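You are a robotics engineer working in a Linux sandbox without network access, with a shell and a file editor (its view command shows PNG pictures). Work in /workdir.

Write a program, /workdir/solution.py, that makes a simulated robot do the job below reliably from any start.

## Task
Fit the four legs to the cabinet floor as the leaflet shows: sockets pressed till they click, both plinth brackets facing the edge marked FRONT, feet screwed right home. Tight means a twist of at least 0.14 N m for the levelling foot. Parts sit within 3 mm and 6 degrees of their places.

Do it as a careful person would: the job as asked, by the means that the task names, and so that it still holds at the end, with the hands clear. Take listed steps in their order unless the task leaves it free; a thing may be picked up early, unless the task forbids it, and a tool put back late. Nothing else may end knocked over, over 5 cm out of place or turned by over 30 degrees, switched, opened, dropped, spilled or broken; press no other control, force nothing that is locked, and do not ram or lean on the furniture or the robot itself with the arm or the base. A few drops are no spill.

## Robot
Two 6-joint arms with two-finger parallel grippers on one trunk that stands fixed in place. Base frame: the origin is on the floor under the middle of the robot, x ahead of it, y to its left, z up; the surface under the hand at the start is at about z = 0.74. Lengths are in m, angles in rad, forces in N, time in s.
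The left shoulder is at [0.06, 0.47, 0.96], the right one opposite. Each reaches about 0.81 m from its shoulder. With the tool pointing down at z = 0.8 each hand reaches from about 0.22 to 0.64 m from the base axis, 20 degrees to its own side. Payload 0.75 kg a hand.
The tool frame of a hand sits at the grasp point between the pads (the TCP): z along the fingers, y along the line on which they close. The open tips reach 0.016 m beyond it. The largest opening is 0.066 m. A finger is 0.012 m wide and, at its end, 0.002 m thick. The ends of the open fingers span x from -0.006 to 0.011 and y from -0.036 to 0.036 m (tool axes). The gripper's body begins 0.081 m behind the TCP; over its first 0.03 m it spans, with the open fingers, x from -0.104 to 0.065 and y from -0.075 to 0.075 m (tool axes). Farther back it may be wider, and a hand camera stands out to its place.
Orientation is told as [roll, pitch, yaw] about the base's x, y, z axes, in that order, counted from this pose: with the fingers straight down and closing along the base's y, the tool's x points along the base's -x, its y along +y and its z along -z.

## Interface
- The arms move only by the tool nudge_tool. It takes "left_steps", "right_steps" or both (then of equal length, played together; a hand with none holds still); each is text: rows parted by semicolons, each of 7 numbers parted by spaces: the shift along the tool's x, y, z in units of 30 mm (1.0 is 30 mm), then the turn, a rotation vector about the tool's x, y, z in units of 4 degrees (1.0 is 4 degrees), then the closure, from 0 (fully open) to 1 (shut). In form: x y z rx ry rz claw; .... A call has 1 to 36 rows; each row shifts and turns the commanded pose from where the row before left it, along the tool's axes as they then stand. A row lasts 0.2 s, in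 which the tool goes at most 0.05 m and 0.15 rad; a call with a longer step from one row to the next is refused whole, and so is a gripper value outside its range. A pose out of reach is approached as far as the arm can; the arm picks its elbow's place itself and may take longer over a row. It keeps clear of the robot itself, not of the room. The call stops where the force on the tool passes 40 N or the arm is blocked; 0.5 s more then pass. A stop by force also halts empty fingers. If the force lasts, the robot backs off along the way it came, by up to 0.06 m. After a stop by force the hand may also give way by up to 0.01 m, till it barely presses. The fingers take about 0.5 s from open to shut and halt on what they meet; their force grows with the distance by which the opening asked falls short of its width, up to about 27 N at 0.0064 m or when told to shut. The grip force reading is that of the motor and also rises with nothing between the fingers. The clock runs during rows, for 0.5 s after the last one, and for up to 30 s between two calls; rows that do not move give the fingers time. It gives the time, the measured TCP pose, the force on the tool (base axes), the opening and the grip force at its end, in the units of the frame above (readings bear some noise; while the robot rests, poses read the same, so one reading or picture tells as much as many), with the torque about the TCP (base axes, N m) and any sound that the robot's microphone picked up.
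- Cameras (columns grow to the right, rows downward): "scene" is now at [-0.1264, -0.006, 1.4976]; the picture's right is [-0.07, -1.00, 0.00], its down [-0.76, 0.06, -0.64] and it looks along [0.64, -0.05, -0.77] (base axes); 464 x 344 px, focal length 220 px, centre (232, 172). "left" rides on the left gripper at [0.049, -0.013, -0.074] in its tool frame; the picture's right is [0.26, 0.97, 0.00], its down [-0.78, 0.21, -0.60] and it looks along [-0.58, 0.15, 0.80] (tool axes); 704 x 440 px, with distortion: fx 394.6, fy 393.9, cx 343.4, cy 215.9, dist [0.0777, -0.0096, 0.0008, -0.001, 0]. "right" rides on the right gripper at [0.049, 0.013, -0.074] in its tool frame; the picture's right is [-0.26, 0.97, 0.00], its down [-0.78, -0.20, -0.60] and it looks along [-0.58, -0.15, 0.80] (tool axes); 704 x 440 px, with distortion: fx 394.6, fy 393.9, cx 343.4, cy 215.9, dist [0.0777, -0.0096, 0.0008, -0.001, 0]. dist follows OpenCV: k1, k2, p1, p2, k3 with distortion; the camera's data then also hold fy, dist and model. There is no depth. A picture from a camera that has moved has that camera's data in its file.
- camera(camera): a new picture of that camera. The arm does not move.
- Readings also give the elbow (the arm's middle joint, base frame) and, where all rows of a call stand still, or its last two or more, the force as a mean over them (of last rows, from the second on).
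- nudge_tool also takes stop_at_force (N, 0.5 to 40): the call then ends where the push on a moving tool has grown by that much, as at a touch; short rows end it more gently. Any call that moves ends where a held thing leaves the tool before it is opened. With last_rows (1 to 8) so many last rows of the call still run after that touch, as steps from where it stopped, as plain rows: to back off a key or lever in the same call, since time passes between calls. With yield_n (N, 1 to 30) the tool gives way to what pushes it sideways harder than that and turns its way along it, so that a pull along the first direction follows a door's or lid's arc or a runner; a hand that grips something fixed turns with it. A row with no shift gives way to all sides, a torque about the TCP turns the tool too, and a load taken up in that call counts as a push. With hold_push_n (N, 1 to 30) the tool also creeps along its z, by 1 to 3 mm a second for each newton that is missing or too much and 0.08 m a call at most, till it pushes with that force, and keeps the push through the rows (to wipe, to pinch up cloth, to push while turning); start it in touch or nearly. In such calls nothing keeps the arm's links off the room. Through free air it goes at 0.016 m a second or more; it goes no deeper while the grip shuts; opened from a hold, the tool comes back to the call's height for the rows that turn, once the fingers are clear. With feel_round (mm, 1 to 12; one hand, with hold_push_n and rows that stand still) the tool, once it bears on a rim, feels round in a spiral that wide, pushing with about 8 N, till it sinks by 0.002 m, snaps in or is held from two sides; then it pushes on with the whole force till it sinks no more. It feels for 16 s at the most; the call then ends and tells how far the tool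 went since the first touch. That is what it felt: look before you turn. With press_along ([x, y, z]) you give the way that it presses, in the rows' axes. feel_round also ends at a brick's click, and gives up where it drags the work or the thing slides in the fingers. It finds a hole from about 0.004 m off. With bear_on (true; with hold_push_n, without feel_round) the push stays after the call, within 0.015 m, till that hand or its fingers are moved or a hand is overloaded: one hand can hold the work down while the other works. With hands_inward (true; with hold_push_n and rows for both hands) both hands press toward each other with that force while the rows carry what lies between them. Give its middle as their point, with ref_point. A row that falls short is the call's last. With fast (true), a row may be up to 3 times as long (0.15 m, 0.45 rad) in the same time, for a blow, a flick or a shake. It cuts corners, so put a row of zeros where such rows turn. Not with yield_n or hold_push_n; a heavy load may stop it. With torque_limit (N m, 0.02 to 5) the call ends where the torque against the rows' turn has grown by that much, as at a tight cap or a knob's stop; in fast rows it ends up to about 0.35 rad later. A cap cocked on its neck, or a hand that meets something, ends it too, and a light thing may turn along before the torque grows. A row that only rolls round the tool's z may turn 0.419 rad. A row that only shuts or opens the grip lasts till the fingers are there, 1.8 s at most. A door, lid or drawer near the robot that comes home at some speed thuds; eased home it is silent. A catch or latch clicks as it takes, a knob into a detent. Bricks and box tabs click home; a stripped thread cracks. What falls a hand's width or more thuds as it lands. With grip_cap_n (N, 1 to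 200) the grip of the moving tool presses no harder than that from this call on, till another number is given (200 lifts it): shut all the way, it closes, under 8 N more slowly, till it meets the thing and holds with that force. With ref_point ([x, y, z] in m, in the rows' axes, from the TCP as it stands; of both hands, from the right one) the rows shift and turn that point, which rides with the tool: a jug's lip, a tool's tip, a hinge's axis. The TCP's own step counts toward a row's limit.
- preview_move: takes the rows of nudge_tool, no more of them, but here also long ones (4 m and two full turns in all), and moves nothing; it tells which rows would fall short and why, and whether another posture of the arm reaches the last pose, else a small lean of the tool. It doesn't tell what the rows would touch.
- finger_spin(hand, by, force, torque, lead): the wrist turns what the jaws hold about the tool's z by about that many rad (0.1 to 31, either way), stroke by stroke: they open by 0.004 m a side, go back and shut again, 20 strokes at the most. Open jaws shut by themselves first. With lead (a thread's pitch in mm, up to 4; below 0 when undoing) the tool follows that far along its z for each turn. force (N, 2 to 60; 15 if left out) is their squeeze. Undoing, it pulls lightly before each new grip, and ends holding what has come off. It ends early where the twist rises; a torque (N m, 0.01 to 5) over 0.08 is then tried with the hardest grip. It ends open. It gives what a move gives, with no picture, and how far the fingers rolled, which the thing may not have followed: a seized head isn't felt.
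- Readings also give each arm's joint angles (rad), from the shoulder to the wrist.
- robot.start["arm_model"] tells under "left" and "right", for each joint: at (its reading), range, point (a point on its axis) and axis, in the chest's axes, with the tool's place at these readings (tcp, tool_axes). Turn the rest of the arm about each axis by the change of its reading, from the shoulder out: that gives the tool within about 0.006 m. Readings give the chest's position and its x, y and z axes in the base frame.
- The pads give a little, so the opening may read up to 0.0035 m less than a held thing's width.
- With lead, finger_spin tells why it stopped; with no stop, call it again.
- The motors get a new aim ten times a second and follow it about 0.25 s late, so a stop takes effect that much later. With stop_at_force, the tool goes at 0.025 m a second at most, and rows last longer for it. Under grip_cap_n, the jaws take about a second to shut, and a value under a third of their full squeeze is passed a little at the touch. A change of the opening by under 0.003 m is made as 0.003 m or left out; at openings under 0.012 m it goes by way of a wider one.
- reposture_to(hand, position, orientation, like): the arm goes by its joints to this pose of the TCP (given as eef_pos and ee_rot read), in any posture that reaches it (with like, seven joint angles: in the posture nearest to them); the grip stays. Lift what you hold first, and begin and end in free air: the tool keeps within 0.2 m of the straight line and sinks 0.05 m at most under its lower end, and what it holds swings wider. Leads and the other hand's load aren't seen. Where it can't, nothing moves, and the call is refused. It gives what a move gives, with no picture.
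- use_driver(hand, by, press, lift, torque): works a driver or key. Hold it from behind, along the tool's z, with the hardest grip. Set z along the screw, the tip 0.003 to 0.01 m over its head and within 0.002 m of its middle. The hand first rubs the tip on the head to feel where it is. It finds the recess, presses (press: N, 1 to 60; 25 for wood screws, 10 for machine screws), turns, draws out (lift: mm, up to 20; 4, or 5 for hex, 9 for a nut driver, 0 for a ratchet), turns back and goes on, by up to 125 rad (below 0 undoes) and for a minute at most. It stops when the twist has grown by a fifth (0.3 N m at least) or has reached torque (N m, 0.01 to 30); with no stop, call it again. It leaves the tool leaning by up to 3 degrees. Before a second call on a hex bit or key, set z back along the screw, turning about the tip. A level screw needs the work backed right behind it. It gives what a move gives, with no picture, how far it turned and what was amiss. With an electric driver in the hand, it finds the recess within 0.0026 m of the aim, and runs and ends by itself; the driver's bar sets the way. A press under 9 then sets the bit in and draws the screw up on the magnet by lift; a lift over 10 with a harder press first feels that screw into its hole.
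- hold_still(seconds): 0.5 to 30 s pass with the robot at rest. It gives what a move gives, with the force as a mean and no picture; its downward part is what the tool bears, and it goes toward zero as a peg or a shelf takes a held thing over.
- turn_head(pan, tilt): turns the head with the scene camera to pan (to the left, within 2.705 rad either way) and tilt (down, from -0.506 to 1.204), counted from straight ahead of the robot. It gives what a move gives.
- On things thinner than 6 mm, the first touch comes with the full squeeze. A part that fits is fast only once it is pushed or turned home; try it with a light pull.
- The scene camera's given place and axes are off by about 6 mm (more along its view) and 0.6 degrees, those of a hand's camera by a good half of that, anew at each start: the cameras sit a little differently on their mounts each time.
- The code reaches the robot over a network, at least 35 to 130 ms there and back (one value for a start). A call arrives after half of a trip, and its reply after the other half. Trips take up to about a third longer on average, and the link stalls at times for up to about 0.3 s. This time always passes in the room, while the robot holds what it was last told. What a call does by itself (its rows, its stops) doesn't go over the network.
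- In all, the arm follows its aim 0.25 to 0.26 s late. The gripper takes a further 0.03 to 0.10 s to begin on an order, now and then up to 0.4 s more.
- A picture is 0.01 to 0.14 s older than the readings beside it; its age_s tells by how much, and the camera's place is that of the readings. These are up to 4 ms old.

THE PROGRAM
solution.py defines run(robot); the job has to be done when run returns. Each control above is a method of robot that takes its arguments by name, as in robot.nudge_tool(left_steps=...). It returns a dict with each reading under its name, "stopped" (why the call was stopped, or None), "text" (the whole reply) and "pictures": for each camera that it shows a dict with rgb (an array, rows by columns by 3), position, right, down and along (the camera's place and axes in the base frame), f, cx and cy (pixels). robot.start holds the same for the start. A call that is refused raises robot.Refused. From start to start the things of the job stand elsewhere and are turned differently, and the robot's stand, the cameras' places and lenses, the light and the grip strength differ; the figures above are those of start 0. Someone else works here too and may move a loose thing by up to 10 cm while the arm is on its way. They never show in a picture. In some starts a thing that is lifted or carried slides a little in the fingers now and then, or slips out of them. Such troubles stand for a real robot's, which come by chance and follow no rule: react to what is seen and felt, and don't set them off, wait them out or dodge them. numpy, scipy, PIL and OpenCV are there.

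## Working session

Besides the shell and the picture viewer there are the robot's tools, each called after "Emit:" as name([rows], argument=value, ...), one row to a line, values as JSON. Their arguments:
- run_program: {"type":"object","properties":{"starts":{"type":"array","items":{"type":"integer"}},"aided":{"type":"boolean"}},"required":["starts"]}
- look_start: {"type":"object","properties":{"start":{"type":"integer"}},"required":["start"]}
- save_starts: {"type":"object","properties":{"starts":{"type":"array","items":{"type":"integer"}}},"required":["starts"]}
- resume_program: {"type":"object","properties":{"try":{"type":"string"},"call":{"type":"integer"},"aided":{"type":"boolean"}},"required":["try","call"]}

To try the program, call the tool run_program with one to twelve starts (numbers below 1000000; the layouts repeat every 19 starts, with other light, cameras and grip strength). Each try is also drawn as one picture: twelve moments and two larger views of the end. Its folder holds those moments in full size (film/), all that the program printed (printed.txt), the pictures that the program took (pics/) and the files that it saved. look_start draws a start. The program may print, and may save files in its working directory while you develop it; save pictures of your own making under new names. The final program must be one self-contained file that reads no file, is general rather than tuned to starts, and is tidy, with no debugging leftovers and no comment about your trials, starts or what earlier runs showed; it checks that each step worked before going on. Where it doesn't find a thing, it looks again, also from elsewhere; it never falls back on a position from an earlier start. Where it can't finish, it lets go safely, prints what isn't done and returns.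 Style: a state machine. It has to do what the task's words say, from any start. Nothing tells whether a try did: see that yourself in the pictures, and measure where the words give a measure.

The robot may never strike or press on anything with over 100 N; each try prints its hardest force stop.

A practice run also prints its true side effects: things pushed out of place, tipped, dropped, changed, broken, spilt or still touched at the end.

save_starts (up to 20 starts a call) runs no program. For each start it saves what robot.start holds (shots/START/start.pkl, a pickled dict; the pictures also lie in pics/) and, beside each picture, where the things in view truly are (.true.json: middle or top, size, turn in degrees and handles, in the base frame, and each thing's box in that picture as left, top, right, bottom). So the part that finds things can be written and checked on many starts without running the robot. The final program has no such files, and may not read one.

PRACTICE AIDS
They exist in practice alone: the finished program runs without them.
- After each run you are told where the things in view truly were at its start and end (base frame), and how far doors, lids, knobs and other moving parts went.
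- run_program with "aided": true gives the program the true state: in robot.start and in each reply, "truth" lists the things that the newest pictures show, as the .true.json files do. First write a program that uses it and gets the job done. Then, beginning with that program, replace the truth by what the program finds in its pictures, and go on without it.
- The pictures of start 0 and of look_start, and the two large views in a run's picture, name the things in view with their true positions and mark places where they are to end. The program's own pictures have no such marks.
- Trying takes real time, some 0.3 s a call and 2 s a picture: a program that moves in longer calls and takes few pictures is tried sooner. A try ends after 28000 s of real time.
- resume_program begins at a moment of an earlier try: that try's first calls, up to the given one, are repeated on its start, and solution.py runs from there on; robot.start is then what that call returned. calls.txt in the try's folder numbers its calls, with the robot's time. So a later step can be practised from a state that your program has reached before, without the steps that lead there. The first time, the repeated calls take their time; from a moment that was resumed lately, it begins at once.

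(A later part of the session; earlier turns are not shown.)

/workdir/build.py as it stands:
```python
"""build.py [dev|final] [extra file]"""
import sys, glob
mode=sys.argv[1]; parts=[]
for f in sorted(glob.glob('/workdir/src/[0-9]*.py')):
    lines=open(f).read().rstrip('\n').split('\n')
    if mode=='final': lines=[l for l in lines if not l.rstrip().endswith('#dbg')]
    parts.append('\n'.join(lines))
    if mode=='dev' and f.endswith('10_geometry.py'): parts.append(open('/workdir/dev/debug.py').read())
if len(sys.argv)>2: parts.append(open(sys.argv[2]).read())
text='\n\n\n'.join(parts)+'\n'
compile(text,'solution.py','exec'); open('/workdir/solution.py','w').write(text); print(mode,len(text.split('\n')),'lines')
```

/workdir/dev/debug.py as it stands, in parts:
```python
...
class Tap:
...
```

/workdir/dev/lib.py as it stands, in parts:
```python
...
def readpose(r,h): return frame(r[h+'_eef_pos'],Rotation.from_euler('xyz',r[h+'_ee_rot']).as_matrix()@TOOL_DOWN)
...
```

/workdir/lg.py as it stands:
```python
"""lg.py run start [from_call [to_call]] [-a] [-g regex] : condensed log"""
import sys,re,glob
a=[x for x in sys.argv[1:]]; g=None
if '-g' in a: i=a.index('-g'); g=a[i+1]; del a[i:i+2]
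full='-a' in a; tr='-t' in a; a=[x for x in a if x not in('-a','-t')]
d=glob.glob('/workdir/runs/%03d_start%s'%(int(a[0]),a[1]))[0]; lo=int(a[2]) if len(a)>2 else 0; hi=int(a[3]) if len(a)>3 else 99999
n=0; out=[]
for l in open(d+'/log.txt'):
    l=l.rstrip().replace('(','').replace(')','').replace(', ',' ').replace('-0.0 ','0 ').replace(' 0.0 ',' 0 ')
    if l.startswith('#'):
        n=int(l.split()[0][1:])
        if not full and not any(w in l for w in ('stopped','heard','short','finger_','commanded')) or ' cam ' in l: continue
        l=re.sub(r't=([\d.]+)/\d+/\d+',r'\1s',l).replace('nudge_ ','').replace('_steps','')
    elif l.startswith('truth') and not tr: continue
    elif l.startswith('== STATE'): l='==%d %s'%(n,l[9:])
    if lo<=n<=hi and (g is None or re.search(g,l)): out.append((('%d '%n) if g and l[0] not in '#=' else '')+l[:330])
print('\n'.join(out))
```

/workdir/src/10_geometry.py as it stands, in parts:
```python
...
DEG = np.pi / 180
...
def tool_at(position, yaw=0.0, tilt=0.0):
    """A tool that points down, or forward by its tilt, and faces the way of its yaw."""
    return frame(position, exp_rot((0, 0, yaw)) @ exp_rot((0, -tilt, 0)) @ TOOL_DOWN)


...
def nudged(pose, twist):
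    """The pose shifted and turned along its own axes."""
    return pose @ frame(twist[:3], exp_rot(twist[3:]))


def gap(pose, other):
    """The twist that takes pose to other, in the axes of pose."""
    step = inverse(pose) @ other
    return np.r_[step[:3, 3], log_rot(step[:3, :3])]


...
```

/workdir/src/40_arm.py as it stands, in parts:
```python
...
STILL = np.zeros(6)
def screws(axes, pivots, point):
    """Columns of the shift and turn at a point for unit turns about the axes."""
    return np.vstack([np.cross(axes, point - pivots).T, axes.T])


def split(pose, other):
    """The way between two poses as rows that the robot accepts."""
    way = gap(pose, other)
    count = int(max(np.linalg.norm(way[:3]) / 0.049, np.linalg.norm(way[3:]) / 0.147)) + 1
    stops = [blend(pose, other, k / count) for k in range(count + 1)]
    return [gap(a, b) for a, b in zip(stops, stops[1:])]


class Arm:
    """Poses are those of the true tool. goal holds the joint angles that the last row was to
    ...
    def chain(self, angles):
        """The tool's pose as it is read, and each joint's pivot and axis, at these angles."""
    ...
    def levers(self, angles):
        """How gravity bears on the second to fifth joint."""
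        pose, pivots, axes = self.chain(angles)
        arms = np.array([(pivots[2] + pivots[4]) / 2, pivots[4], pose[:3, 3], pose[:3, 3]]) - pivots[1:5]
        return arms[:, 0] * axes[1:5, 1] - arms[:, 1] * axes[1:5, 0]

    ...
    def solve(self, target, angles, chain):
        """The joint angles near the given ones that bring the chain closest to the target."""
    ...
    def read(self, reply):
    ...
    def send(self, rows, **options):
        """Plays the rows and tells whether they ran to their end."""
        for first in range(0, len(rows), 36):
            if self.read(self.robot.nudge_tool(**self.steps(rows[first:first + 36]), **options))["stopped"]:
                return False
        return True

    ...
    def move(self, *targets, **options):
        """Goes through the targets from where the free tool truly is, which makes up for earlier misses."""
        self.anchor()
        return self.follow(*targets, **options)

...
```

Emit:
run_program(starts=[0,3], aided=true)

```text
start 0: the program crashed; ended at 436 s after 301 calls; force stops 1, the hardest at 40 N; side effects: cl tube3 is still touched; picture: runs/025_start0/film.png
truly, at the start (base frame, m): cabinet floor middle [0.504, -0.067, 0.749], turned -87.0 degrees; leg tube middle [0.407, -0.402, 0.788], turned -68.0 degrees; leg tube middle [0.477, -0.374, 0.788], turned -68.0 degrees; leg tube middle [0.546, -0.346, 0.788], turned -68.0 degrees; leg tube middle [0.616, -0.318, 0.788], turned -68.0 degrees; plinth bracket middle [0.632, 0.228, 0.748], turned -60.0 degrees; plinth bracket middle [0.72, 0.3, 0.748], turned -158.0 degrees; leg socket middle [0.402, 0.206, 0.76], turned -114.0 degrees; levelling foot middle [0.439, -0.48, 0.767], turned -68.0 degrees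; leg socket middle [0.391, 0.342, 0.76], turned -86.0 degrees; levelling foot middle [0.508, -0.452, 0.767], turned -68.0 degrees; leg socket middle [0.527, 0.21, 0.76], turned -76.0 degrees; levelling foot middle [0.578, -0.424, 0.767], turned -68.0 degrees; leg socket middle [0.508, 0.352, 0.76], turned -64.0 degrees; levelling foot middle [0.647, -0.395, 0.767], turned -68.0 degrees; leg rack middle [0.527, -0.399, 0.754], turned -68.0 degrees
truly, at the end (base frame, m): cabinet floor middle [0.419, -0.021, 0.749], turned -87.0 degrees; leg tube middle [0.407, -0.402, 0.788], turned -68.0 degrees; leg tube middle [0.512, -0.151, 0.807], turned -87.0 degrees; leg tube middle [0.342, -0.16, 0.807], turned 3.0 degrees; leg tube middle [0.318, 0.009, 0.801], turned -12.0 degrees; plinth bracket middle [0.632, 0.228, 0.748], turned -60.0 degrees; plinth bracket middle [0.72, 0.3, 0.748], turned -158.0 degrees; leg socket middle [0.327, 0.11, 0.768], turned -87.0 degrees; levelling foot middle [0.439, -0.48, 0.767], turned -68.0 degrees; leg socket middle [0.512, -0.151, 0.768], turned 93.0 degrees; levelling foot middle [0.508, -0.452, 0.767], turned -68.0 degrees; leg socket middle [0.342, -0.16, 0.768], turned -87.0 degrees; levelling foot middle [0.578, -0.424, 0.767], turned -68.0 degrees; leg socket middle [0.497, 0.119, 0.768], turned -87.0 degrees; levelling foot middle [0.647, -0.395, 0.767], turned -68.0 degrees; leg rack middle [0.527, -0.399, 0.754], turned -68.0 degrees
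Setback: a socket slipped out
Setback: a socket did not enter its seat
Setback: a socket is not where it was
Setback: a socket did not enter its seat
Setback: a socket slipped out
Setback: the floor is not where it was
Traceback (most recent call last):
  File "solution.py", line 1903, in run
    Job(robot).run()
    ~~~~~~~~~~~~~~^^
  File "solution.py", line 1406, in run
    state = state()
  File "solution.py", line 1508, in pick
    bench.pockets += [bench.pocket(part)] * part.racked
                     ~~~~~~~~~~~~~~~~~~~~~^~~~~~~~~~~~~
TypeError: can't multiply sequence by non-int of type 'numpy.bool'

start 3: the program crashed; ended at 410 s after 279 calls; force stops 0; side effects: cl tube3 is still touched; picture: runs/025_start3/film.png
truly, at the start (base frame, m): cabinet floor middle [0.55, -0.008, 0.749], turned -75.0 degrees; leg tube middle [0.453, -0.284, 0.788], turned -91.0 degrees; leg tube middle [0.528, -0.285, 0.788], turned -91.0 degrees; leg tube middle [0.603, -0.287, 0.788], turned -91.0 degrees; leg tube middle [0.678, -0.288, 0.788], turned -91.0 degrees; plinth bracket middle [0.687, 0.281, 0.748], turned -58.0 degrees; plinth bracket middle [0.7, 0.374, 0.748], turned -141.0 degrees; leg socket middle [0.426, 0.277, 0.76], turned -84.0 degrees; levelling foot middle [0.452, -0.368, 0.767], turned -91.0 degrees; leg socket middle [0.448, 0.412, 0.76], turned -95.0 degrees; levelling foot middle [0.527, -0.369, 0.767], turned -91.0 degrees; leg socket middle [0.576, 0.258, 0.76], turned -96.0 degrees; levelling foot middle [0.602, -0.371, 0.767], turned -91.0 degrees; leg socket middle [0.572, 0.359, 0.76], turned -86.0 degrees; levelling foot middle [0.677, -0.372, 0.767], turned -91.0 degrees; leg rack middle [0.565, -0.328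, 0.754], turned -91.0 degrees
truly, at the end (base frame, m): cabinet floor middle [0.414, -0.048, 0.749], turned -78.0 degrees; leg tube middle [0.358, -0.197, 0.807], turned -78.0 degrees; leg tube middle [0.525, -0.163, 0.806], turned -78.0 degrees; leg tube middle [0.303, 0.067, 0.807], turned -78.0 degrees; leg tube middle [0.31, -0.03, 0.801], turned -33.0 degrees; plinth bracket middle [0.687, 0.281, 0.748], turned -58.0 degrees; plinth bracket middle [0.7, 0.374, 0.748], turned -141.0 degrees; leg socket middle [0.303, 0.067, 0.768], turned -78.0 degrees; levelling foot middle [0.452, -0.368, 0.767], turned -91.0 degrees; leg socket middle [0.525, -0.163, 0.767], turned 102.0 degrees; levelling foot middle [0.527, -0.369, 0.767], turned -91.0 degrees; leg socket middle [0.358, -0.197, 0.768], turned -78.0 degrees; levelling foot middle [0.602, -0.371, 0.767], turned -91.0 degrees; leg socket middle [0.469, 0.102, 0.768], turned -78.0 degrees; levelling foot middle [0.677, -0.372, 0.767], turned -91.0 degrees; leg rack middle [0.565, -0.328, 0.754], turned -91.0 degrees
Setback: a socket did not enter its seat
Traceback (most recent call last):
  File "solution.py", line 1903, in run
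    Job(robot).run()
    ~~~~~~~~~~~~~~^^
  File "solution.py", line 1406, in run
    state = state()
  File "solution.py", line 1508, in pick
    bench.pockets += [bench.pocket(part)] * part.racked
                     ~~~~~~~~~~~~~~~~~~~~~^~~~~~~~~~~~~
TypeError: can't multiply sequence by non-int of type 'numpy.bool'
```

```bash
cd /workdir && sed -i 's/bench.pockets += \[bench.pocket(part)\] \* part.racked/bench.pockets += [bench.pocket(part)] if part.racked else []/' src/70_job.py; grep -n "SETBACK" runs/025_start0/log.txt | head; python3 lg.py 25 0 -g 'SETBACK|==|stopped|heard|held|stock ' | cut -c1-260 | head -70
```

```text
101:SETBACK a socket slipped out
148:SETBACK a socket did not enter its seat
299:SETBACK a socket is not where it was
344:SETBACK a socket did not enter its seat
432:SETBACK a socket slipped out
564:SETBACK the floor is not where it was
==0 survey None None None
==27 take_stock None None None
29 stock socket False 0.84 228 [0.5246 0.2081 0.751 13.0 0.0]
29 stock socket False 0.92 216 [0.5058 0.3511 0.751 26.3 0.0]
29 stock socket False 0.82 241 [0.3997 0.2051 0.751 156.3 0.0]
29 stock bracket False 0.76 141 [0.6374 0.2297 0.74 29.1 0.0]
31 stock socket False 0.87 220 [0.3879 0.3409 0.751 4.0 0.0]
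31 stock bracket False 0.89 155 [0.6373 0.2293 0.74 29.9 0.0]
33 stock bracket False 0.92 174 [0.7199 0.2879 0.74 -69.7 0.0]
38 stock tube True 0.82 199 [0.6097 -0.3197 0.77 0 0.0]
38 stock tube True 0.8 207 [0.5406 -0.3478 0.77 0 0.0]
38 stock tube True 0.77 127 [0.4693 -0.3756 0.77 0 0.0]
38 stock foot True 0.88 88 [0.64 -0.3969 0.774 0 0.0]
38 stock foot True 0.93 87 [0.5717 -0.4247 0.774 0 0.0]
40 stock tube True 0.9 210 [0.4028 -0.404 0.77 0 0.0]
40 stock foot True 0.86 134 [0.5009 -0.453 0.774 0 0.0]
40 stock foot True 0.92 140 [0.6402 -0.3976 0.774 0 0.0]
40 stock foot True 0.81 119 [0.4318 -0.4811 0.774 0 0.0]
==40 choose None None None
==40 pick socket left None
==50 carry socket left None
#51 74.7s left=11 [0.4849 0.1349 0.8172] [1.6 -0.6 -0.3] 0 stopped in row 5 left hand: the held thing left the tool; the commanded pose is now the measured one
==51 recover socket left -1 1
51 SETBACK a socket slipped out
==52 take_stock socket left -1 1
54 stock socket False 0.94 174 [0.5267 0.21 0.751 32.7 0.0]
==54 choose socket left -1 1
==54 pick socket left -1 1
==61 carry socket left -1 1
63 held socket 0.87 149 [0.4 -0.1 -0.8 0.3 0.1 0.4] 0.0389
==64 insert socket left -1 1
71 SETBACK a socket did not enter its seat
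==72 carry socket left -1 1
74 held socket 0.85 147 [0.1 -0.1 0.1 -0.2 -0.4 0.0] 0.0389
==75 insert socket left -1 1
#85 116.7s left=3 [0.4177 0.0652 0.7892] [2.3 -3.8 23.3] 0.0389 heard: snap
==88 choose socket left -1 1
==88 pick socket left -1 1
==95 carry socket left -1 1
97 held socket 0.87 144 [0.3 0.1 -1.4 -0.3 -0.1 -0.1] 0.0389
==98 set_down socket left None
==104 choose socket left None
==104 pick socket right None
==114 carry socket right None
116 held socket 0.87 157 [1.8 -0.1 -0.6 0.1 -0.3 -0.0] 0.0389
==117 insert socket right -1 -1
#123 169.9s right=3 [0.425 -0.2026 0.7887] [2.4 2.3 21.6] 0.0389 heard: snap
==126 choose socket right -1 -1
==126 draw_floor None right -1 -1
==144 choose None right -1 -1
==144 pick socket left -1 -1
147 SETBACK a socket is not where it was
==147 take_stock socket left -1 -1
149 stock socket False 0.87 243 [0.5072 0.3504 0.7503 25.9 0.0]
149 stock socket False 0.79 235 [0.3973 0.4278 0.7503 5.0 0.0]
==149 choose socket left -1 -1
==149 pick socket left -1 -1
==156 carry socket left -1 -1
158 held socket 0.78 146 [0.2 0.1 -0.8 0.2 0.1 0.2] 0.0389
==159 insert socket left 1 1
165 SETBACK a socket did not enter its seat
==166 carry socket left 1 1
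168 held socket 0.78 142 [-0.2 0.1 0 0.2 0.6 0.0] 0.0389
==169 insert socket left 1 1
#177 250.9s left=3 [0.5004 0.1195 0.7885] [4.1 -1.8 21.5] 0.0389 heard: snap
==180 choose socket left 1 1
==180 pick socket left 1 1
==188 carry socket left 1 1
190 held socket 0.65 133 [-0.3 0.1 -0.8 0.1 -0.2 -0.4] 0.0389
190 held socket 0.65 133 [-0.3 0.1 -0.8 0.1 -0.2 -0.4] 0.0389
```

```bash
cd /workdir && cat > dev/sysid.py <<'EOF'
exec(open('/workdir/dev/lib.py').read())
class R: pass
def raw(path):
    out=[]
    with open(path,'rb') as f:
        while True:
            try: out.append(pickle.load(f))
            except EOFError: return out
def series(path,side):
    """per call: dict(n, aims (joint path of the command), q0, q1, force, opening, fresh)"""
    calls=raw(path); r=R(); r.start=calls[0][2]; arm=Arm(r,side)
    cmd=readpose(r.start,side); aim=arm.angles.copy(); known=False; out=[]
    for n,(name,k,rep) in enumerate(calls):
        if n==0 or side+'_eef_pos' not in rep: continue
        q0=arm.angles.copy(); arm.read(rep); aims=[aim]
        if side+'_steps' not in k and name!='finger_spin': 
            if 'commanded pose' in rep['text']: cmd=readpose(rep,side); aim=arm.angles.copy(); known=True
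            continue
        if name=='nudge_tool':
            for row in k[side+'_steps'].split(';'):
                v=np.array(row.split(),float); cmd=nudged(cmd,np.r_[v[:3]*0.03,v[3:6]*4*DEG]); aim=arm.solve(cmd,aim,arm.chain); aims.append(aim)
        reset='commanded pose' in rep['text']
        if reset: cmd=readpose(rep,side); aim=arm.angles.copy(); known=True
        out.append(dict(n=n,aims=np.array(aims),q0=q0,q1=arm.angles.copy(),force=np.array(rep[side+'_wrist_force']),torque=np.array(rep[side+'_ft_torque']),opening=rep[side+'_opening'],reset=reset,known=known,t=rep['time_s'],arm=arm))
    return out
EOF
cat > tmp/id1.py <<'EOF'
exec(open('/workdir/dev/sysid.py').read())
np.set_printoptions(precision=1,suppress=True,linewidth=200,formatter={'float':lambda x:'%6.1f'%x})
S=series('runs/025_start0/raw.pkl','left')
for s in S:
    if 52<=s['n']<=103 or 159<=s['n']<=176:
        print('%3d'%s['n'],'dA',(s['aims'][-1]-s['aims'][0]).clip(-.99,.99)*1e3,'dq',(s['q1']-s['q0']).clip(-.99,.99)*1e3,'a-q',(s['aims'][-1]-s['q1'])*1e3,'%.0f'%s['force'][2])
EOF
python3 tmp/id1.py
```

```text
 52 dA [   0.0    0.0    0.0    0.0    0.0    0.0] dq [  -0.1   -0.3    0.9    0.9    1.5   -0.4] a-q [   0.1    0.3   -0.9   -0.9   -1.5    0.4] -0
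 53 dA [ 225.5 -269.7  -77.6    4.9  317.1   68.0] dq [ 228.5 -254.4  -70.7   -2.0  320.8   63.5] a-q [  -2.9  -14.9   -7.8    6.0   -5.2    4.9] -2
 55 dA [-243.0  -55.8  714.8    4.3 -623.8 -646.9] dq [-246.1  -93.2  711.5   10.2 -625.6 -644.0] a-q [   0.2   22.4   -4.5    0.2   -3.3    2.1] 1
 57 dA [  11.1   75.9  -46.2   -6.5  -17.1   -8.8] dq [   6.4   80.5  -34.4   -5.5  -22.4   -1.1] a-q [   4.9   17.8  -16.3   -0.9    2.0   -5.7] 1
 58 dA [ -12.1   15.6   -4.8    4.9  -14.4   -5.6] dq [  -6.8   16.1   -7.1    6.9   -9.9  -13.7] a-q [  -0.4   17.3  -14.0   -2.9   -2.5    2.4] 1
 59 dA [  12.5   10.5    9.5   -9.3  -16.6   13.4] dq [   6.2   11.0   -1.5  -10.1  -15.6    5.3] a-q [   5.9   16.7   -2.9   -2.1   -3.5   10.5] 1
 60 dA [   0.0    0.0    0.0    0.0    0.0    0.0] dq [   0.6    0.1    0.2    0.0   -0.4    0.6] a-q [   5.2   16.6   -3.1   -2.1   -3.2    9.9] 4
 61 dA [  -0.1  -49.8   -9.6    0.2   37.4   -0.6] dq [   0.0  -21.5   -0.8   -0.9   37.9    0.0] a-q [   5.1  -11.7  -12.0   -1.0   -3.7    9.3] -2
 62 dA [ 233.6  422.3 -880.3    7.4  466.2  696.6] dq [ 239.5  394.8 -867.2    1.3  458.3  701.7] a-q [  -0.8   15.8  -25.0    5.1    4.2    4.3] -0
 64 dA [ -55.2 -160.0  267.7   -5.3 -131.7  -57.5] dq [ -58.5 -126.4  247.0   -0.8 -130.7  -50.3] a-q [   2.5  -17.8   -4.4    0.7    3.1   -2.9] -1
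 65 dA [  21.2   31.0   11.7    0.3   -5.4   -1.8] dq [  24.2    4.9    3.8   -5.1   -2.3    0.7] a-q [  -0.5    8.3    3.5    6.0    0.1   -5.4] 1
 66 dA [ -20.9    5.6    8.7    8.2   -7.2   -2.0] dq [ -19.8    3.5   10.2    4.4   -5.6   -0.8] a-q [  -1.5   10.4    2.0    9.7   -1.5   -6.6] 1
 67 dA [  16.9    4.9   -1.9    0.8   -5.9   -1.6] dq [  11.7    3.7    0.6    6.4   -8.7   -0.9] a-q [   3.7   11.7   -0.5    4.1    1.4   -7.3] 2
 68 dA [ -12.8    4.5    1.0  -10.5   -1.4   -0.4] dq [  -6.3    7.6    3.0   -8.4    5.0   -2.5] a-q [  -2.8    8.6   -2.6    2.1   -5.0   -5.2] -0
 69 dA [  11.5    0.0   -6.9    6.6  -10.6    7.9] dq [   6.4    2.5   -6.2    2.7   -9.7    4.4] a-q [   2.2    6.2   -3.3    6.0   -5.8   -1.7] 0
 70 dA [   0.1   19.2   12.1   -0.2  -25.2    0.1] dq [  -0.2    1.1   12.1   -1.2  -23.0    1.4] a-q [   2.5   24.3   -3.3    7.0   -8.0   -3.1] 8
 71 dA [   0.1   17.3    9.4   -1.8    0.1   -0.0] dq [   0.1    1.4   -1.6   -0.8   -0.3   -1.6] a-q [   2.4   40.2    7.7    6.0   -7.7   -1.5] 18
 72 dA [  -0.6  -86.4  -32.6    2.0   70.2   -1.5] dq [  -0.4  -23.2  -17.4    6.0   66.9   -0.0] a-q [   2.2  -22.9   -7.4    2.0   -4.4   -3.0] -2
 73 dA [  41.1  155.4 -269.2   -8.1  123.2   43.0] dq [  40.8  130.3 -276.6   -7.0  129.0   35.4] a-q [   2.4    2.1   -0.0    0.9  -10.2    4.6] 0
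 75 dA [ -52.7 -165.9  292.9    3.9 -156.8  -43.7] dq [ -52.4 -144.5  288.2    0.9 -158.4  -35.5] a-q [   2.1  -19.3    4.7    3.9   -8.7   -3.6] -2
 76 dA [  18.6   39.4    4.4   -3.8   -9.0   -0.6] dq [  17.9   11.0   11.6   -4.5  -13.4    1.8] a-q [   2.8    9.2   -2.5    4.5   -4.3   -6.0] 1
 77 dA [ -17.4    7.4  -11.6    7.3   -0.0   -2.1] dq [ -12.6    5.5    0.0    6.9   -7.0   -3.3] a-q [  -2.1   11.0  -14.0    4.9    2.7   -4.7] -0
 78 dA [  13.1    4.7   -4.2   -7.0   10.6    6.5] dq [   5.5    7.8  -11.0   -3.3   18.6    0.1] a-q [   5.6    7.9   -7.2    1.3   -5.3    1.7] -1
 79 dA [  -7.9    0.3   13.7    0.0  -28.2    1.4] dq [   0.2    2.7    8.9   -3.7  -33.3    2.6] a-q [  -2.5    5.5   -2.4    5.0   -0.2    0.5] -1
 80 dA [  -3.9    0.5    0.2    7.5   16.8   -7.5] dq [  -3.7   -1.6    4.2    6.5    9.6   -4.9] a-q [  -2.7    7.6   -6.4    5.9    7.0   -2.1] 0
 81 dA [   0.3   19.2    6.2   -0.3  -33.3    1.1] dq [  -2.7   13.5   -1.2    2.6  -12.0    0.7] a-q [   0.2   13.3    1.0    3.0  -14.3   -1.7] 5
 82 dA [   0.1   17.1    9.9   -1.7   -0.0   -0.1] dq [   0.1    5.0    0.9    0.1   -5.8   -0.2] a-q [   0.2   25.4   10.0    1.2   -8.6   -1.6] 12
 83 dA [  -0.1  -14.2   -8.5    1.6   -4.3    0.2] dq [   0.1   -0.4    0.4   -0.0   -0.0    0.1] a-q [  -0.0   11.7    1.1    2.8  -12.8   -1.5] 4
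 84 dA [   0.2   28.8   17.6   -2.9   -0.3   -0.1] dq [   0.5    1.3    2.9   -1.7   -5.4    0.9] a-q [  -0.3   39.2   15.8    1.6   -7.7   -2.5] 17
 85 dA [   0.2   24.2   14.4   -2.4   -0.2   -0.1] dq [   1.1    5.0    5.9   -3.3  -13.5    4.9] a-q [  -1.2   58.4   24.4    2.5    5.6   -7.5] 23
 86 dA [  -0.6  -58.4  -23.9    5.4   -2.4   -0.1] dq [  -0.3    0.4   -1.8    1.7    2.7   -0.9] a-q [  -1.4   -0.3    2.3    6.1    0.5   -6.7] 4
 87 dA [   0.0    0.0    0.0    0.0    0.0    0.0] dq [  -0.1    0.4    4.0    0.1   -4.4   -0.3] a-q [  -1.3   -0.7   -1.7    6.0    4.9   -6.3] 0
 88 dA [  -0.5  -62.7  -21.5    0.4   62.1   -1.2] dq [   0.0  -41.7  -12.1    0.0   67.4   -1.3] a-q [  -1.8  -21.7  -11.0    6.4   -0.3   -6.3] -3
 89 dA [-418.2 -170.2  395.0  202.8 -421.8 -990.0] dq [-421.2 -203.5  382.6  214.7 -421.9 -990.0] a-q [   1.3   11.6    1.4   -5.5   -0.2    3.9] 1
 91 dA [  32.2   95.0  -87.9  -17.6   14.9   35.2] dq [  29.0   95.1  -73.8  -19.5   17.7   35.9] a-q [   4.5   11.6  -12.7   -3.6   -3.1    3.3] 2
 92 dA [ -14.1   18.8   -9.4   10.7  -36.7  -16.3] dq [  -4.9   17.6   -7.5    8.8  -36.5  -10.0] a-q [  -4.7   12.9  -14.6   -1.8   -3.2   -3.0] 1
 93 dA [  -0.2   10.9   -0.7    0.2   -2.7   -3.4] dq [  -0.2    9.8   -0.3    1.7   -3.3   -2.8] a-q [  -4.6   14.0  -15.0   -3.2   -2.7   -3.5] 1
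 94 dA [   0.0    0.0    0.0    0.0    0.0    0.0] dq [  -0.9    1.1   -2.4    1.7   -0.1   -1.9] a-q [  -3.8   12.9  -12.5   -4.9   -2.6   -1.6] 1
 95 dA [   0.2  -46.9   -2.8   -9.1   33.2   13.2] dq [  -1.8  -15.1   -5.0   -1.7   36.9   -0.3] a-q [  -1.7  -18.9  -10.3  -12.3   -6.3   11.9] -2
 96 dA [ 618.2 -169.3  263.6 -222.5 -131.7  756.2] dq [ 617.8 -199.1  252.1 -244.3 -131.1  765.5] a-q [  -1.3   10.9    1.2    9.6   -6.8    2.5] 0
 98 dA [-102.4  381.7 -726.8   53.6  366.4 -117.3] dq [-100.4  374.5 -696.5   53.9  354.3 -103.0] a-q [  -3.3   18.2  -29.1    9.3    5.2  -11.8] 0
 99 dA [  16.7   24.6  -25.6    0.6  -20.8  -12.5] dq [  12.9   28.5  -33.1    0.1  -16.6  -12.9] a-q [   0.6   14.3  -21.6    9.8    1.0  -11.4] 0
100 dA [ -14.0    0.5   16.0   -0.1   -2.9    2.7] dq [ -10.1    2.0    0.4    0.4    4.7   -1.0] a-q [  -3.3   12.8   -6.0    9.3   -6.6   -7.7] -0
101 dA [  14.0    2.6   11.7   -0.4  -14.0    4.9] dq [   7.6    1.1   20.4   -0.4  -25.4   -0.5] a-q [   3.0   14.3  -14.7    9.3    4.8   -2.3] 0
102 dA [   0.1   12.3    4.0    0.8  -16.2   -1.4] dq [   0.6    6.0    2.2   -1.0  -10.3    0.7] a-q [   2.5   20.6  -12.9   11.1   -1.2   -4.4] 5
103 dA [   0.0    0.0    0.0    0.0    0.0    0.0] dq [   0.1    6.5    1.2    2.0   -0.8    0.8] a-q [   2.4   14.1  -14.1    9.1   -0.4   -5.2] 0
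159 dA [-170.1  102.1 -209.0    5.9   96.4 -168.9] dq [-169.8  106.9 -218.8    7.0  104.2 -159.3] a-q [  -2.6    8.0   -8.9    0.9   -3.7   -7.2] 0
160 dA [  17.3    8.8   21.1   -6.1  -35.1   -5.5] dq [  13.7    7.9    8.6   -4.8  -34.7   -5.7] a-q [   1.0    8.9    3.6   -0.4   -4.1   -7.0] 0
161 dA [ -14.3    3.5    8.4    6.1   11.2    1.4] dq [  -7.7    0.4   17.3    3.1    3.0   -0.7] a-q [  -5.6   12.0   -5.2    2.6    4.1   -5.0] -0
162 dA [  11.3    5.7  -13.0   -3.1  -12.3    5.1] dq [   1.0    5.4   -1.8   -1.3   -6.4   -1.0] a-q [   4.8   12.3  -16.5    0.7   -1.8    1.1] 1
163 dA [   1.4    3.3   -4.0    3.6   -2.0    2.4] dq [   1.6    1.0   -1.2    1.8   -6.9   -0.2] a-q [   4.6   14.5  -19.3    2.5    3.1    3.7] 1
164 dA [   0.1   20.8   14.1    0.0  -29.0   -0.4] dq [   0.2    7.6    8.1   -0.1  -23.5    0.1] a-q [   4.5   27.8  -13.2    2.6   -2.4    3.2] 9
165 dA [   0.0   18.0    9.8   -2.3    0.1   -0.0] dq [  -0.3    1.6   -1.8    0.0    0.2   -0.3] a-q [   4.8   44.1   -1.6    0.4   -2.5    3.5] 18
166 dA [  -0.5  -83.9  -35.0    1.9   69.0    0.5] dq [   1.6  -21.0  -20.8   -4.1   67.8    2.8] a-q [   2.7  -18.9  -15.8    6.4   -1.3    1.2] -2
167 dA [ 154.2 -118.6  221.2    3.4 -119.5  154.3] dq [ 157.6 -125.3  226.0    4.6 -134.4  150.0] a-q [  -0.7  -12.2  -20.5    5.2   13.5    5.5] -2
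169 dA [-167.1  133.1 -211.3  -12.3  113.9 -153.0] dq [-167.2  103.4 -198.7   -7.6  109.3 -138.6] a-q [  -0.6   17.5  -33.1    0.5   18.1   -8.9] -0
170 dA [  18.2   17.5   -1.0    6.2  -28.9   -9.7] dq [  13.7   19.0   -9.3    7.0  -21.4  -19.2] a-q [   4.0   16.1  -24.8   -0.4   10.5    0.6] 0
171 dA [ -13.3    1.3   16.0   -9.5   -4.0   15.7] dq [  -6.7    4.9    0.3   -6.4   -0.2   11.0] a-q [  -2.6   12.5   -9.0   -3.5    6.7    5.2] 0
172 dA [  11.3   -2.0   10.7    5.4   -7.9   -7.4] dq [   3.3   -0.5    8.9    1.5   -5.7    0.5] a-q [   5.5   11.0   -7.3    0.4    4.5   -2.7] 1
173 dA [  -0.0   24.8   10.7   -0.1  -33.9    0.4] dq [  -1.7   14.6   10.4   -1.0  -26.4   -0.7] a-q [   7.2   21.2   -7.0    1.3   -3.0   -1.7] 6
174 dA [  -0.0   17.5   10.8   -2.0   -0.1   -0.1] dq [   0.7    4.5    5.0   -0.6  -10.3    2.5] a-q [   6.4   34.2   -1.1   -0.0    7.2   -4.2] 12
175 dA [   0.0  -14.7   -9.4    2.0   -4.1    0.1] dq [   0.1    3.0   -6.0   -0.2    5.8    0.4] a-q [   6.4   16.5   -4.6    2.1   -2.7   -4.5] 7
176 dA [  -0.1   29.2   19.8   -3.4   -0.7   -0.2] dq [  -0.5    4.4   -3.8    0.8    0.1   -0.8] a-q [   6.9   41.4   19.0   -2.0   -3.5   -3.8] 18
```

```bash
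cd /workdir && cat > tmp/id2.py <<'EOF'
exec(open('/workdir/dev/sysid.py').read())
np.set_printoptions(precision=1,suppress=True,linewidth=200,formatter={'float':lambda x:'%6.2f'%x})
S=series('runs/025_start0/raw.pkl','left')
for s in S:
    pose,piv,ax=s['arm'].chain(s['q1']); s['tau']=-screws(ax,piv,pose[:3,3]).T@np.r_[s['force'],s['torque']]; s['d']=(s['aims'][-1]-s['q1'])*1e3; s['lev']=s['arm'].levers(s['q1'])
for s in S:
    if 63<=s['n']<=80 or 98<=s['n']<=101 or 159<=s['n']<=172:
        print('%3d'%s['n'],'dq',(s['q1']-s['q0']).clip(-.099,.099)*1e3,'a-q',s['d'],'tau',s['tau'])
U=[s for s in S if s['known'] and not s['reset'] and s['n']<190]
for j in range(6):
    A=np.array([[s['tau'][j],1] for s in U]); b=np.array([s['d'][j] for s in U]); x=np.linalg.lstsq(A,b,rcond=None)[0]
    print(j,'k',1e3/x[0],'off',x[1],'res',np.std(A@x-b),'sd',b.std())
EOF
python3 tmp/id2.py
```

```text
 64 dq [-58.47 -99.00  99.00  -0.84 -99.00 -50.28] a-q [  2.48 -17.76  -4.37   0.66   3.14  -2.87] tau [ -0.23  -0.01   1.00  -0.12   0.85  -0.07]
 65 dq [ 24.17   4.95   3.79  -5.06  -2.35   0.67] a-q [ -0.46   8.32   3.50   5.98   0.06  -5.39] tau [  0.29   0.50   0.31   0.10   0.03   0.03]
 66 dq [-19.84   3.48  10.17   4.45  -5.64  -0.81] a-q [ -1.53  10.44   2.01   9.70  -1.49  -6.59] tau [  0.03   0.48   0.45  -0.04   0.15  -0.04]
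 67 dq [ 11.68   3.70   0.62   6.40  -8.72  -0.89] a-q [  3.66  11.65  -0.54   4.15   1.36  -7.30] tau [  0.37   0.82   0.41   0.11  -0.04  -0.02]
 68 dq [ -6.33   7.56   3.04  -8.43   4.96  -2.49] a-q [ -2.82   8.64  -2.56   2.11  -4.98  -5.21] tau [ -0.37  -0.53  -0.98  -0.12  -0.57   0.00]
 69 dq [  6.45   2.50  -6.19   2.70  -9.72   4.38] a-q [  2.21   6.18  -3.30   6.02  -5.82  -1.68] tau [ -0.14  -0.36  -0.85   0.01  -0.59  -0.00]
 70 dq [ -0.15   1.06  12.09  -1.16 -23.03   1.44] a-q [  2.48  24.30  -3.34   7.01  -8.02  -3.06] tau [  0.14   3.17   0.68  -0.04  -1.01   0.06]
 71 dq [  0.12   1.39  -1.64  -0.83  -0.27  -1.57] a-q [  2.44  40.24   7.70   6.00  -7.70  -1.52] tau [  0.31   9.17   3.95   0.13  -0.83   0.01]
 72 dq [ -0.39 -23.25 -17.43   5.97  66.91  -0.03] a-q [  2.19 -22.91  -7.43   2.03  -4.43  -2.99] tau [  0.32  -1.18  -0.45   0.16   0.15   0.01]
 73 dq [ 40.80  99.00 -99.00  -6.95  99.00  35.35] a-q [  2.44   2.12  -0.04   0.86 -10.21   4.63] tau [ -0.07  -0.62  -1.38   0.05  -1.09   0.05]
 75 dq [-52.38 -99.00  99.00   0.88 -99.00 -35.49] a-q [  2.12 -19.26   4.70   3.92  -8.67  -3.58] tau [ -0.01  -0.38   1.00  -0.03   0.97  -0.02]
 76 dq [ 17.94  10.96  11.59  -4.46 -13.42   1.79] a-q [  2.77   9.15  -2.46   4.55  -4.28  -6.00] tau [ -0.51   0.30  -0.08  -0.19  -0.19  -0.07]
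 77 dq [-12.58   5.50   0.03   6.87  -7.03  -3.35] a-q [ -2.05  11.02 -14.04   4.94   2.73  -4.73] tau [ -0.05  -0.42  -0.72  -0.06  -0.46  -0.06]
 78 dq [  5.46   7.82 -11.02  -3.29  18.62   0.13] a-q [  5.60   7.94  -7.21   1.26  -5.31   1.67] tau [  0.19  -1.16  -1.89   0.12  -1.10  -0.01]
 79 dq [  0.22   2.71   8.91  -3.67 -33.33   2.61] a-q [ -2.49   5.49  -2.42   4.97  -0.16   0.49] tau [ -0.27  -0.21   0.37  -0.06   0.36   0.04]
 80 dq [ -3.69  -1.60   4.21   6.49   9.57  -4.93] a-q [ -2.74   7.62  -6.43   5.95   7.05  -2.05] tau [ -0.00   0.35   0.46  -0.03   0.29  -0.04]
 98 dq [-99.00  99.00 -99.00  53.89  99.00 -99.00] a-q [ -3.26  18.16 -29.08   9.28   5.24 -11.83] tau [ -0.32  -0.71  -1.72  -0.10  -1.22  -0.01]
 99 dq [ 12.86  28.48 -33.13   0.09 -16.58 -12.86] a-q [  0.63  14.26 -21.55   9.80   0.97 -11.43] tau [  0.09  -0.33  -0.79  -0.05  -0.58  -0.07]
100 dq [-10.10   1.97   0.42   0.38   4.67  -0.97] a-q [ -3.30  12.75  -6.01   9.29  -6.64  -7.74] tau [ -0.39  -0.31  -0.29  -0.18  -0.11  -0.08]
101 dq [  7.65   1.06  20.39  -0.44 -25.45  -0.52] a-q [  3.04  14.33 -14.68   9.30   4.78  -2.29] tau [ -0.03   0.40   0.51  -0.04   0.28   0.01]
159 dq [-99.00  99.00 -99.00   7.04  99.00 -99.00] a-q [ -2.57   8.05  -8.94   0.89  -3.73  -7.24] tau [  0.30  -0.70  -1.65   0.14  -1.24  -0.04]
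160 dq [ 13.70   7.93   8.56  -4.78 -34.75  -5.67] a-q [  1.05   8.87   3.63  -0.41  -4.11  -7.04] tau [ -0.04   0.34   0.31  -0.08   0.10  -0.05]
161 dq [ -7.65   0.36  17.25   3.11   3.01  -0.66] a-q [ -5.59  11.96  -5.24   2.56   4.09  -4.97] tau [ -0.64  -0.05   0.01  -0.17   0.01   0.03]
162 dq [  0.96   5.36  -1.77  -1.28  -6.41  -0.98] a-q [  4.78  12.28 -16.48   0.73  -1.78   1.11] tau [  0.01  -0.38  -1.28   0.07  -1.01   0.04]
163 dq [  1.58   1.05  -1.22   1.80  -6.86  -0.17] a-q [  4.60  14.51 -19.30   2.51   3.07   3.72] tau [ -0.00   0.04  -0.48   0.01  -0.51   0.02]
164 dq [  0.20   7.55   8.07  -0.11 -23.46   0.07] a-q [  4.46  27.77 -13.23   2.64  -2.44   3.21] tau [  0.21   4.30   1.68  -0.03  -0.68   0.03]
165 dq [ -0.33   1.64  -1.83   0.01   0.20  -0.32] a-q [  4.81  44.08  -1.57   0.38  -2.50   3.51] tau [ -0.11   8.92   3.64  -0.10  -1.06  -0.02]
166 dq [  1.61 -20.95 -20.80  -4.11  67.80   2.85] a-q [  2.73 -18.87 -15.76   6.37  -1.35   1.16] tau [  0.35  -1.42  -0.84   0.19  -0.06   0.05]
167 dq [ 99.00 -99.00  99.00   4.59 -99.00  99.00] a-q [ -0.66 -12.16 -20.51   5.16  13.52   5.53] tau [  0.00  -0.23   1.12  -0.00   1.00   0.02]
169 dq [-99.00  99.00 -99.00  -7.60  99.00 -99.00] a-q [ -0.56  17.52 -33.09   0.51  18.08  -8.93] tau [  0.17  -0.93  -1.78   0.04  -1.20  -0.03]
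170 dq [ 13.67  18.97  -9.26   7.04 -21.36 -19.25] a-q [  4.01  16.09 -24.79  -0.37  10.55   0.58] tau [ -0.45  -0.06  -0.50  -0.16  -0.45  -0.02]
171 dq [ -6.74   4.89   0.26  -6.39  -0.21  11.03] a-q [ -2.57  12.54  -9.05  -3.50   6.75   5.22] tau [ -0.25   0.12   0.23  -0.06   0.16   0.04]
172 dq [  3.25  -0.46   8.94   1.50  -5.65   0.52] a-q [  5.51  10.97  -7.30   0.43   4.51  -2.71] tau [ -0.54   0.79   0.60  -0.17   0.17  -0.01]
0 k 249.48966124698146 off 1.825021270192269 res 3.817632520862531 sd 3.9960087371584923
1 k 237.59918273847993 off 6.04800145856514 res 10.369888665208979 sd 15.950678044406809
2 k 227.87776320129683 off -6.8013711333085665 res 7.141541066175429 sd 10.307421466697688
3 k -1822.8094041550137 off 0.05615580767990911 res 8.5072454936541 sd 8.507480610112445
4 k 336.1430293647726 off -0.5515875555723645 res 5.410776057006354 sd 5.667539985350057
5 k 20.935381513811272 off 2.4091177036714995 res 8.847816859126322 sd 9.37681691979885
```

```bash
cd /workdir && cat > tmp/e1.py <<'EOF'
def run(robot):
    robot=Tap(robot); rng=np.random.default_rng(1)
    arm=Arm(robot,'left'); Arm(robot,'right').move(tool_at((0.28,-0.36,0.98)))
    def go(aim,n,still=1):
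        a0=arm.aim; rows=[gap(arm.chain(a0+(aim-a0)*k/n)[0],arm.chain(a0+(aim-a0)*(k+1)/n)[0]) for k in range(n)]
        arm.aim=aim; arm.send(rows+[STILL]*still)
    for p in [(0.48,0.14,0.87)]:
        arm.move(tool_at(p)); base=arm.aim.copy()
        for sgn,cnt in ((1,14),(-1,24),(1,24)):
            for k in range(cnt): go(arm.aim+sgn*0.002*np.array([1,1,-1,1,1,1]),1)
        for n in (1,4,10):
            for k in range(40): go(base+rng.uniform(-1,1,6)*np.array([15,30,25,15,20,15])*1e-3,n)
EOF
python3 build.py dev tmp/e1.py
```

```text
dev 1919 lines
```

Emit:
run_program(starts=[0], aided=true)

```text
start 0: the program ran to its end; ended at 272 s after 184 calls; force stops 0; side effects: none; picture: runs/026_start0/film.png
truly, at the start (base frame, m): cabinet floor middle [0.504, -0.067, 0.749], turned -87.0 degrees; leg tube middle [0.407, -0.402, 0.788], turned -68.0 degrees; leg tube middle [0.477, -0.374, 0.788], turned -68.0 degrees; leg tube middle [0.546, -0.346, 0.788], turned -68.0 degrees; leg tube middle [0.616, -0.318, 0.788], turned -68.0 degrees; plinth bracket middle [0.632, 0.228, 0.748], turned -60.0 degrees; plinth bracket middle [0.72, 0.3, 0.748], turned -158.0 degrees; leg socket middle [0.402, 0.206, 0.76], turned -114.0 degrees; levelling foot middle [0.439, -0.48, 0.767], turned -68.0 degrees; leg socket middle [0.391, 0.342, 0.76], turned -86.0 degrees; levelling foot middle [0.508, -0.452, 0.767], turned -68.0 degrees; leg socket middle [0.527, 0.21, 0.76], turned -76.0 degrees; levelling foot middle [0.578, -0.424, 0.767], turned -68.0 degrees; leg socket middle [0.508, 0.352, 0.76], turned -64.0 degrees; levelling foot middle [0.647, -0.395, 0.767], turned -68.0 degrees; leg rack middle [0.527, -0.399, 0.754],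 turned -68.0 degrees
truly, at the end (base frame, m): cabinet floor middle [0.504, -0.067, 0.749], turned -87.0 degrees; leg tube middle [0.407, -0.402, 0.788], turned -68.0 degrees; leg tube middle [0.477, -0.374, 0.788], turned -68.0 degrees; leg tube middle [0.546, -0.346, 0.788], turned -68.0 degrees; leg tube middle [0.616, -0.318, 0.788], turned -68.0 degrees; plinth bracket middle [0.632, 0.228, 0.748], turned -60.0 degrees; plinth bracket middle [0.72, 0.3, 0.748], turned -158.0 degrees; leg socket middle [0.402, 0.206, 0.76], turned -114.0 degrees; levelling foot middle [0.439, -0.48, 0.767], turned -68.0 degrees; leg socket middle [0.391, 0.342, 0.76], turned -86.0 degrees; levelling foot middle [0.508, -0.452, 0.767], turned -68.0 degrees; leg socket middle [0.527, 0.21, 0.76], turned -76.0 degrees; levelling foot middle [0.578, -0.424, 0.767], turned -68.0 degrees; leg socket middle [0.508, 0.352, 0.76], turned -64.0 degrees; levelling foot middle [0.647, -0.395, 0.767], turned -68.0 degrees; leg rack middle [0.527, -0.399, 0.754], turned -68.0 degrees
```

```bash
cd /workdir && cat > tmp/id3.py <<'EOF'
exec(open('/workdir/dev/sysid.py').read())
np.set_printoptions(precision=1,suppress=True,linewidth=200,formatter={'float':lambda x:'%6.1f'%x})
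S=series('runs/026_start0/raw.pkl','left')
a0,q0=S[0]['aims'][-1],S[0]['q1']
for s in S[1:63]:
    print('%3d'%s['n'],'%4.0f'%((s['aims'][-1]-a0)[0]*1e3),'q',(s['q1']-q0)*1e3*[1,1,-1,1,1,1])
for i,n in enumerate((1,4,10)):
    U=S[63+40*i:103+40*i]; d=np.array([s['aims'][-1]-s['q1'] for s in U])*1e3; dq=np.array([s['q1']-s['q0'] for s in U])*1e3
    for nm,f in(('up',dq>5),('down',dq<-5)):
        print(n,nm,np.array([d[f[:,j],j].mean() for j in range(6)]),np.array([d[f[:,j],j].std() for j in range(6)]))
EOF
python3 tmp/id3.py
```

```text
  3    2 q [  -0.3    1.4    1.2    1.1   -3.6   -0.6]
  4    4 q [   1.6    1.9    2.5   -0.1   -4.4   -0.4]
  5    6 q [   1.3    3.5    2.3    9.8    2.7   -1.2]
  6    8 q [   2.3    4.0    3.5    9.8    3.5   -0.2]
  7   10 q [   4.8    4.8    6.0    9.8    5.2   -1.7]
  8   12 q [   9.3    6.1    7.8    9.9    5.6    2.8]
  9   14 q [   9.3   12.4   15.8   17.9   13.9    2.9]
 10   16 q [  10.2   15.2   18.8   19.2   15.7    2.5]
 11   18 q [  11.3   15.0   18.2   19.3   15.2    3.5]
 12   20 q [  14.4   14.1   17.0   18.3   10.5    4.9]
 13   22 q [  17.0   21.1   25.7   22.4   23.1   13.5]
 14   24 q [  19.9   20.4   24.7   22.4   22.8   12.4]
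 15   26 q [  22.1   21.0   26.1   22.5   23.6   14.6]
 16   28 q [  23.9   26.5   34.0   29.1   33.7   16.9]
 17   26 q [  23.0   26.9   35.1   30.3   29.6   15.8]
 18   24 q [  22.8   26.1   33.4   30.6   25.8   15.5]
 19   22 q [  22.8   26.4   33.4   24.4   21.4   14.9]
 20   20 q [  22.7   26.2   32.7   24.4   20.9   14.8]
 21   18 q [  21.9   27.0   33.9   22.8   22.6   16.4]
 22   16 q [  21.3   26.9   33.8   17.6   22.8   14.9]
 23   14 q [  17.8   25.4   26.3   17.4   11.8   13.4]
 24   12 q [  15.7   27.4   29.9   17.8   15.7   11.2]
 25   10 q [  10.8   27.8   30.4   17.7   15.8    6.4]
 26    8 q [  10.3   26.9   25.9    9.1    9.9    6.0]
 27    6 q [   9.2   26.5   25.2   10.4   11.2    6.5]
 28    4 q [   7.9   25.0   16.6    6.2    2.2    6.2]
 29    2 q [   6.3   24.9   16.3    6.2    2.1    4.6]
 30   -0 q [   4.2   24.7   16.5    4.2    5.2   -2.0]
 31   -2 q [   1.4   25.1   17.4    4.2    5.6   -4.7]
 32   -4 q [  -0.0   22.7   10.9   -4.2   -2.3   -6.0]
 33   -6 q [  -3.4   19.7    6.8   -1.0   -6.0   -8.2]
 34   -8 q [  -6.2   19.0    5.7   -1.1   -6.3  -11.0]
 35  -10 q [  -5.7   15.6   -0.2  -10.1  -13.5  -10.0]
 36  -12 q [  -6.9   15.5   -0.0   -8.8  -11.6  -11.5]
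 37  -14 q [  -9.1   10.8   -3.9   -9.8  -15.2  -15.4]
 38  -16 q [ -11.9    8.6   -5.8  -10.0  -18.7  -21.1]
 39  -18 q [ -15.9    5.7  -11.7  -14.9  -24.4  -23.7]
 40  -20 q [ -15.7    5.5  -11.8  -16.5  -23.1  -25.0]
 41  -18 q [ -15.8    4.1  -13.5  -16.5  -23.5  -25.1]
 42  -16 q [ -15.7    4.5  -12.3  -16.5  -22.6  -25.0]
 43  -14 q [ -15.1    4.0   -8.6  -10.4  -14.0  -22.3]
 44  -12 q [ -15.7    3.3   -9.1   -8.8  -15.0  -25.2]
 45  -10 q [ -15.0    3.3   -8.8   -8.8  -14.7  -24.6]
 46   -8 q [ -10.1    3.6   -3.0  -10.7   -5.1  -12.2]
 47   -6 q [ -10.2    3.4   -3.4   -4.3   -8.8  -12.1]
 48   -4 q [  -8.9    4.1   -2.1   -4.3   -8.1  -12.7]
 49   -2 q [  -7.1    2.3   -4.8   -2.7  -10.2  -13.3]
 50   -0 q [  -5.9    4.0    5.3    1.1    2.9  -13.2]
 51    2 q [  -2.9    3.1    4.7    1.1    3.2  -12.2]
 52    4 q [   1.0    4.1    6.5    1.5    1.2   -8.3]
 53    6 q [   2.8    4.9    8.4    4.5    2.6   -5.3]
 54    8 q [   4.8    4.1    6.9    4.5    1.9   -5.4]
 55   10 q [   5.0   10.0   13.5   13.0   11.4   -2.3]
 56   12 q [   6.0   10.4   12.0   13.1    9.4    0.7]
 57   14 q [   6.9   11.4   13.7   13.1   10.2    1.6]
 58   16 q [  10.0   10.7   12.1   17.6    8.2    2.6]
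 59   18 q [  12.1   12.7   16.1   16.1   11.5    5.1]
 60   20 q [  13.7   20.8   27.1   25.4   22.5    5.5]
 61   22 q [  16.6   19.8   26.3   24.9   20.5    5.5]
 62   24 q [  19.5   19.8   24.7   24.3   19.3   13.6]
 63   26 q [  24.7   21.6   26.9   24.2   22.4   20.8]
 64   28 q [  24.7   29.4   35.2   26.9   32.4   20.1]
1 up [   4.1    3.7    8.5   -4.2   -4.9    6.8] [   1.1    2.8    5.7    1.6    4.3    4.0]
1 down [  -2.4  -26.0    1.2   -6.2   -7.1   -3.9] [   0.8    2.5    4.6    2.1    3.7    1.7]
4 up [   5.7    3.0   11.1   -5.3   -4.9    8.2] [   1.3    1.9    3.0    2.2    4.8    2.2]
4 down [  -2.2  -24.4    2.7   -7.5   -6.6    0.3] [   1.4    1.7    3.8    2.0    4.3    3.0]
10 up [   6.3    9.3   -0.3   -7.6    0.1    6.3] [   1.4    2.7    4.1    3.4    4.6    4.8]
10 down [  -2.3  -17.6   -7.0   -9.4   -0.1   -2.6] [   1.7    3.7    4.6    2.6    5.1    4.5]
```

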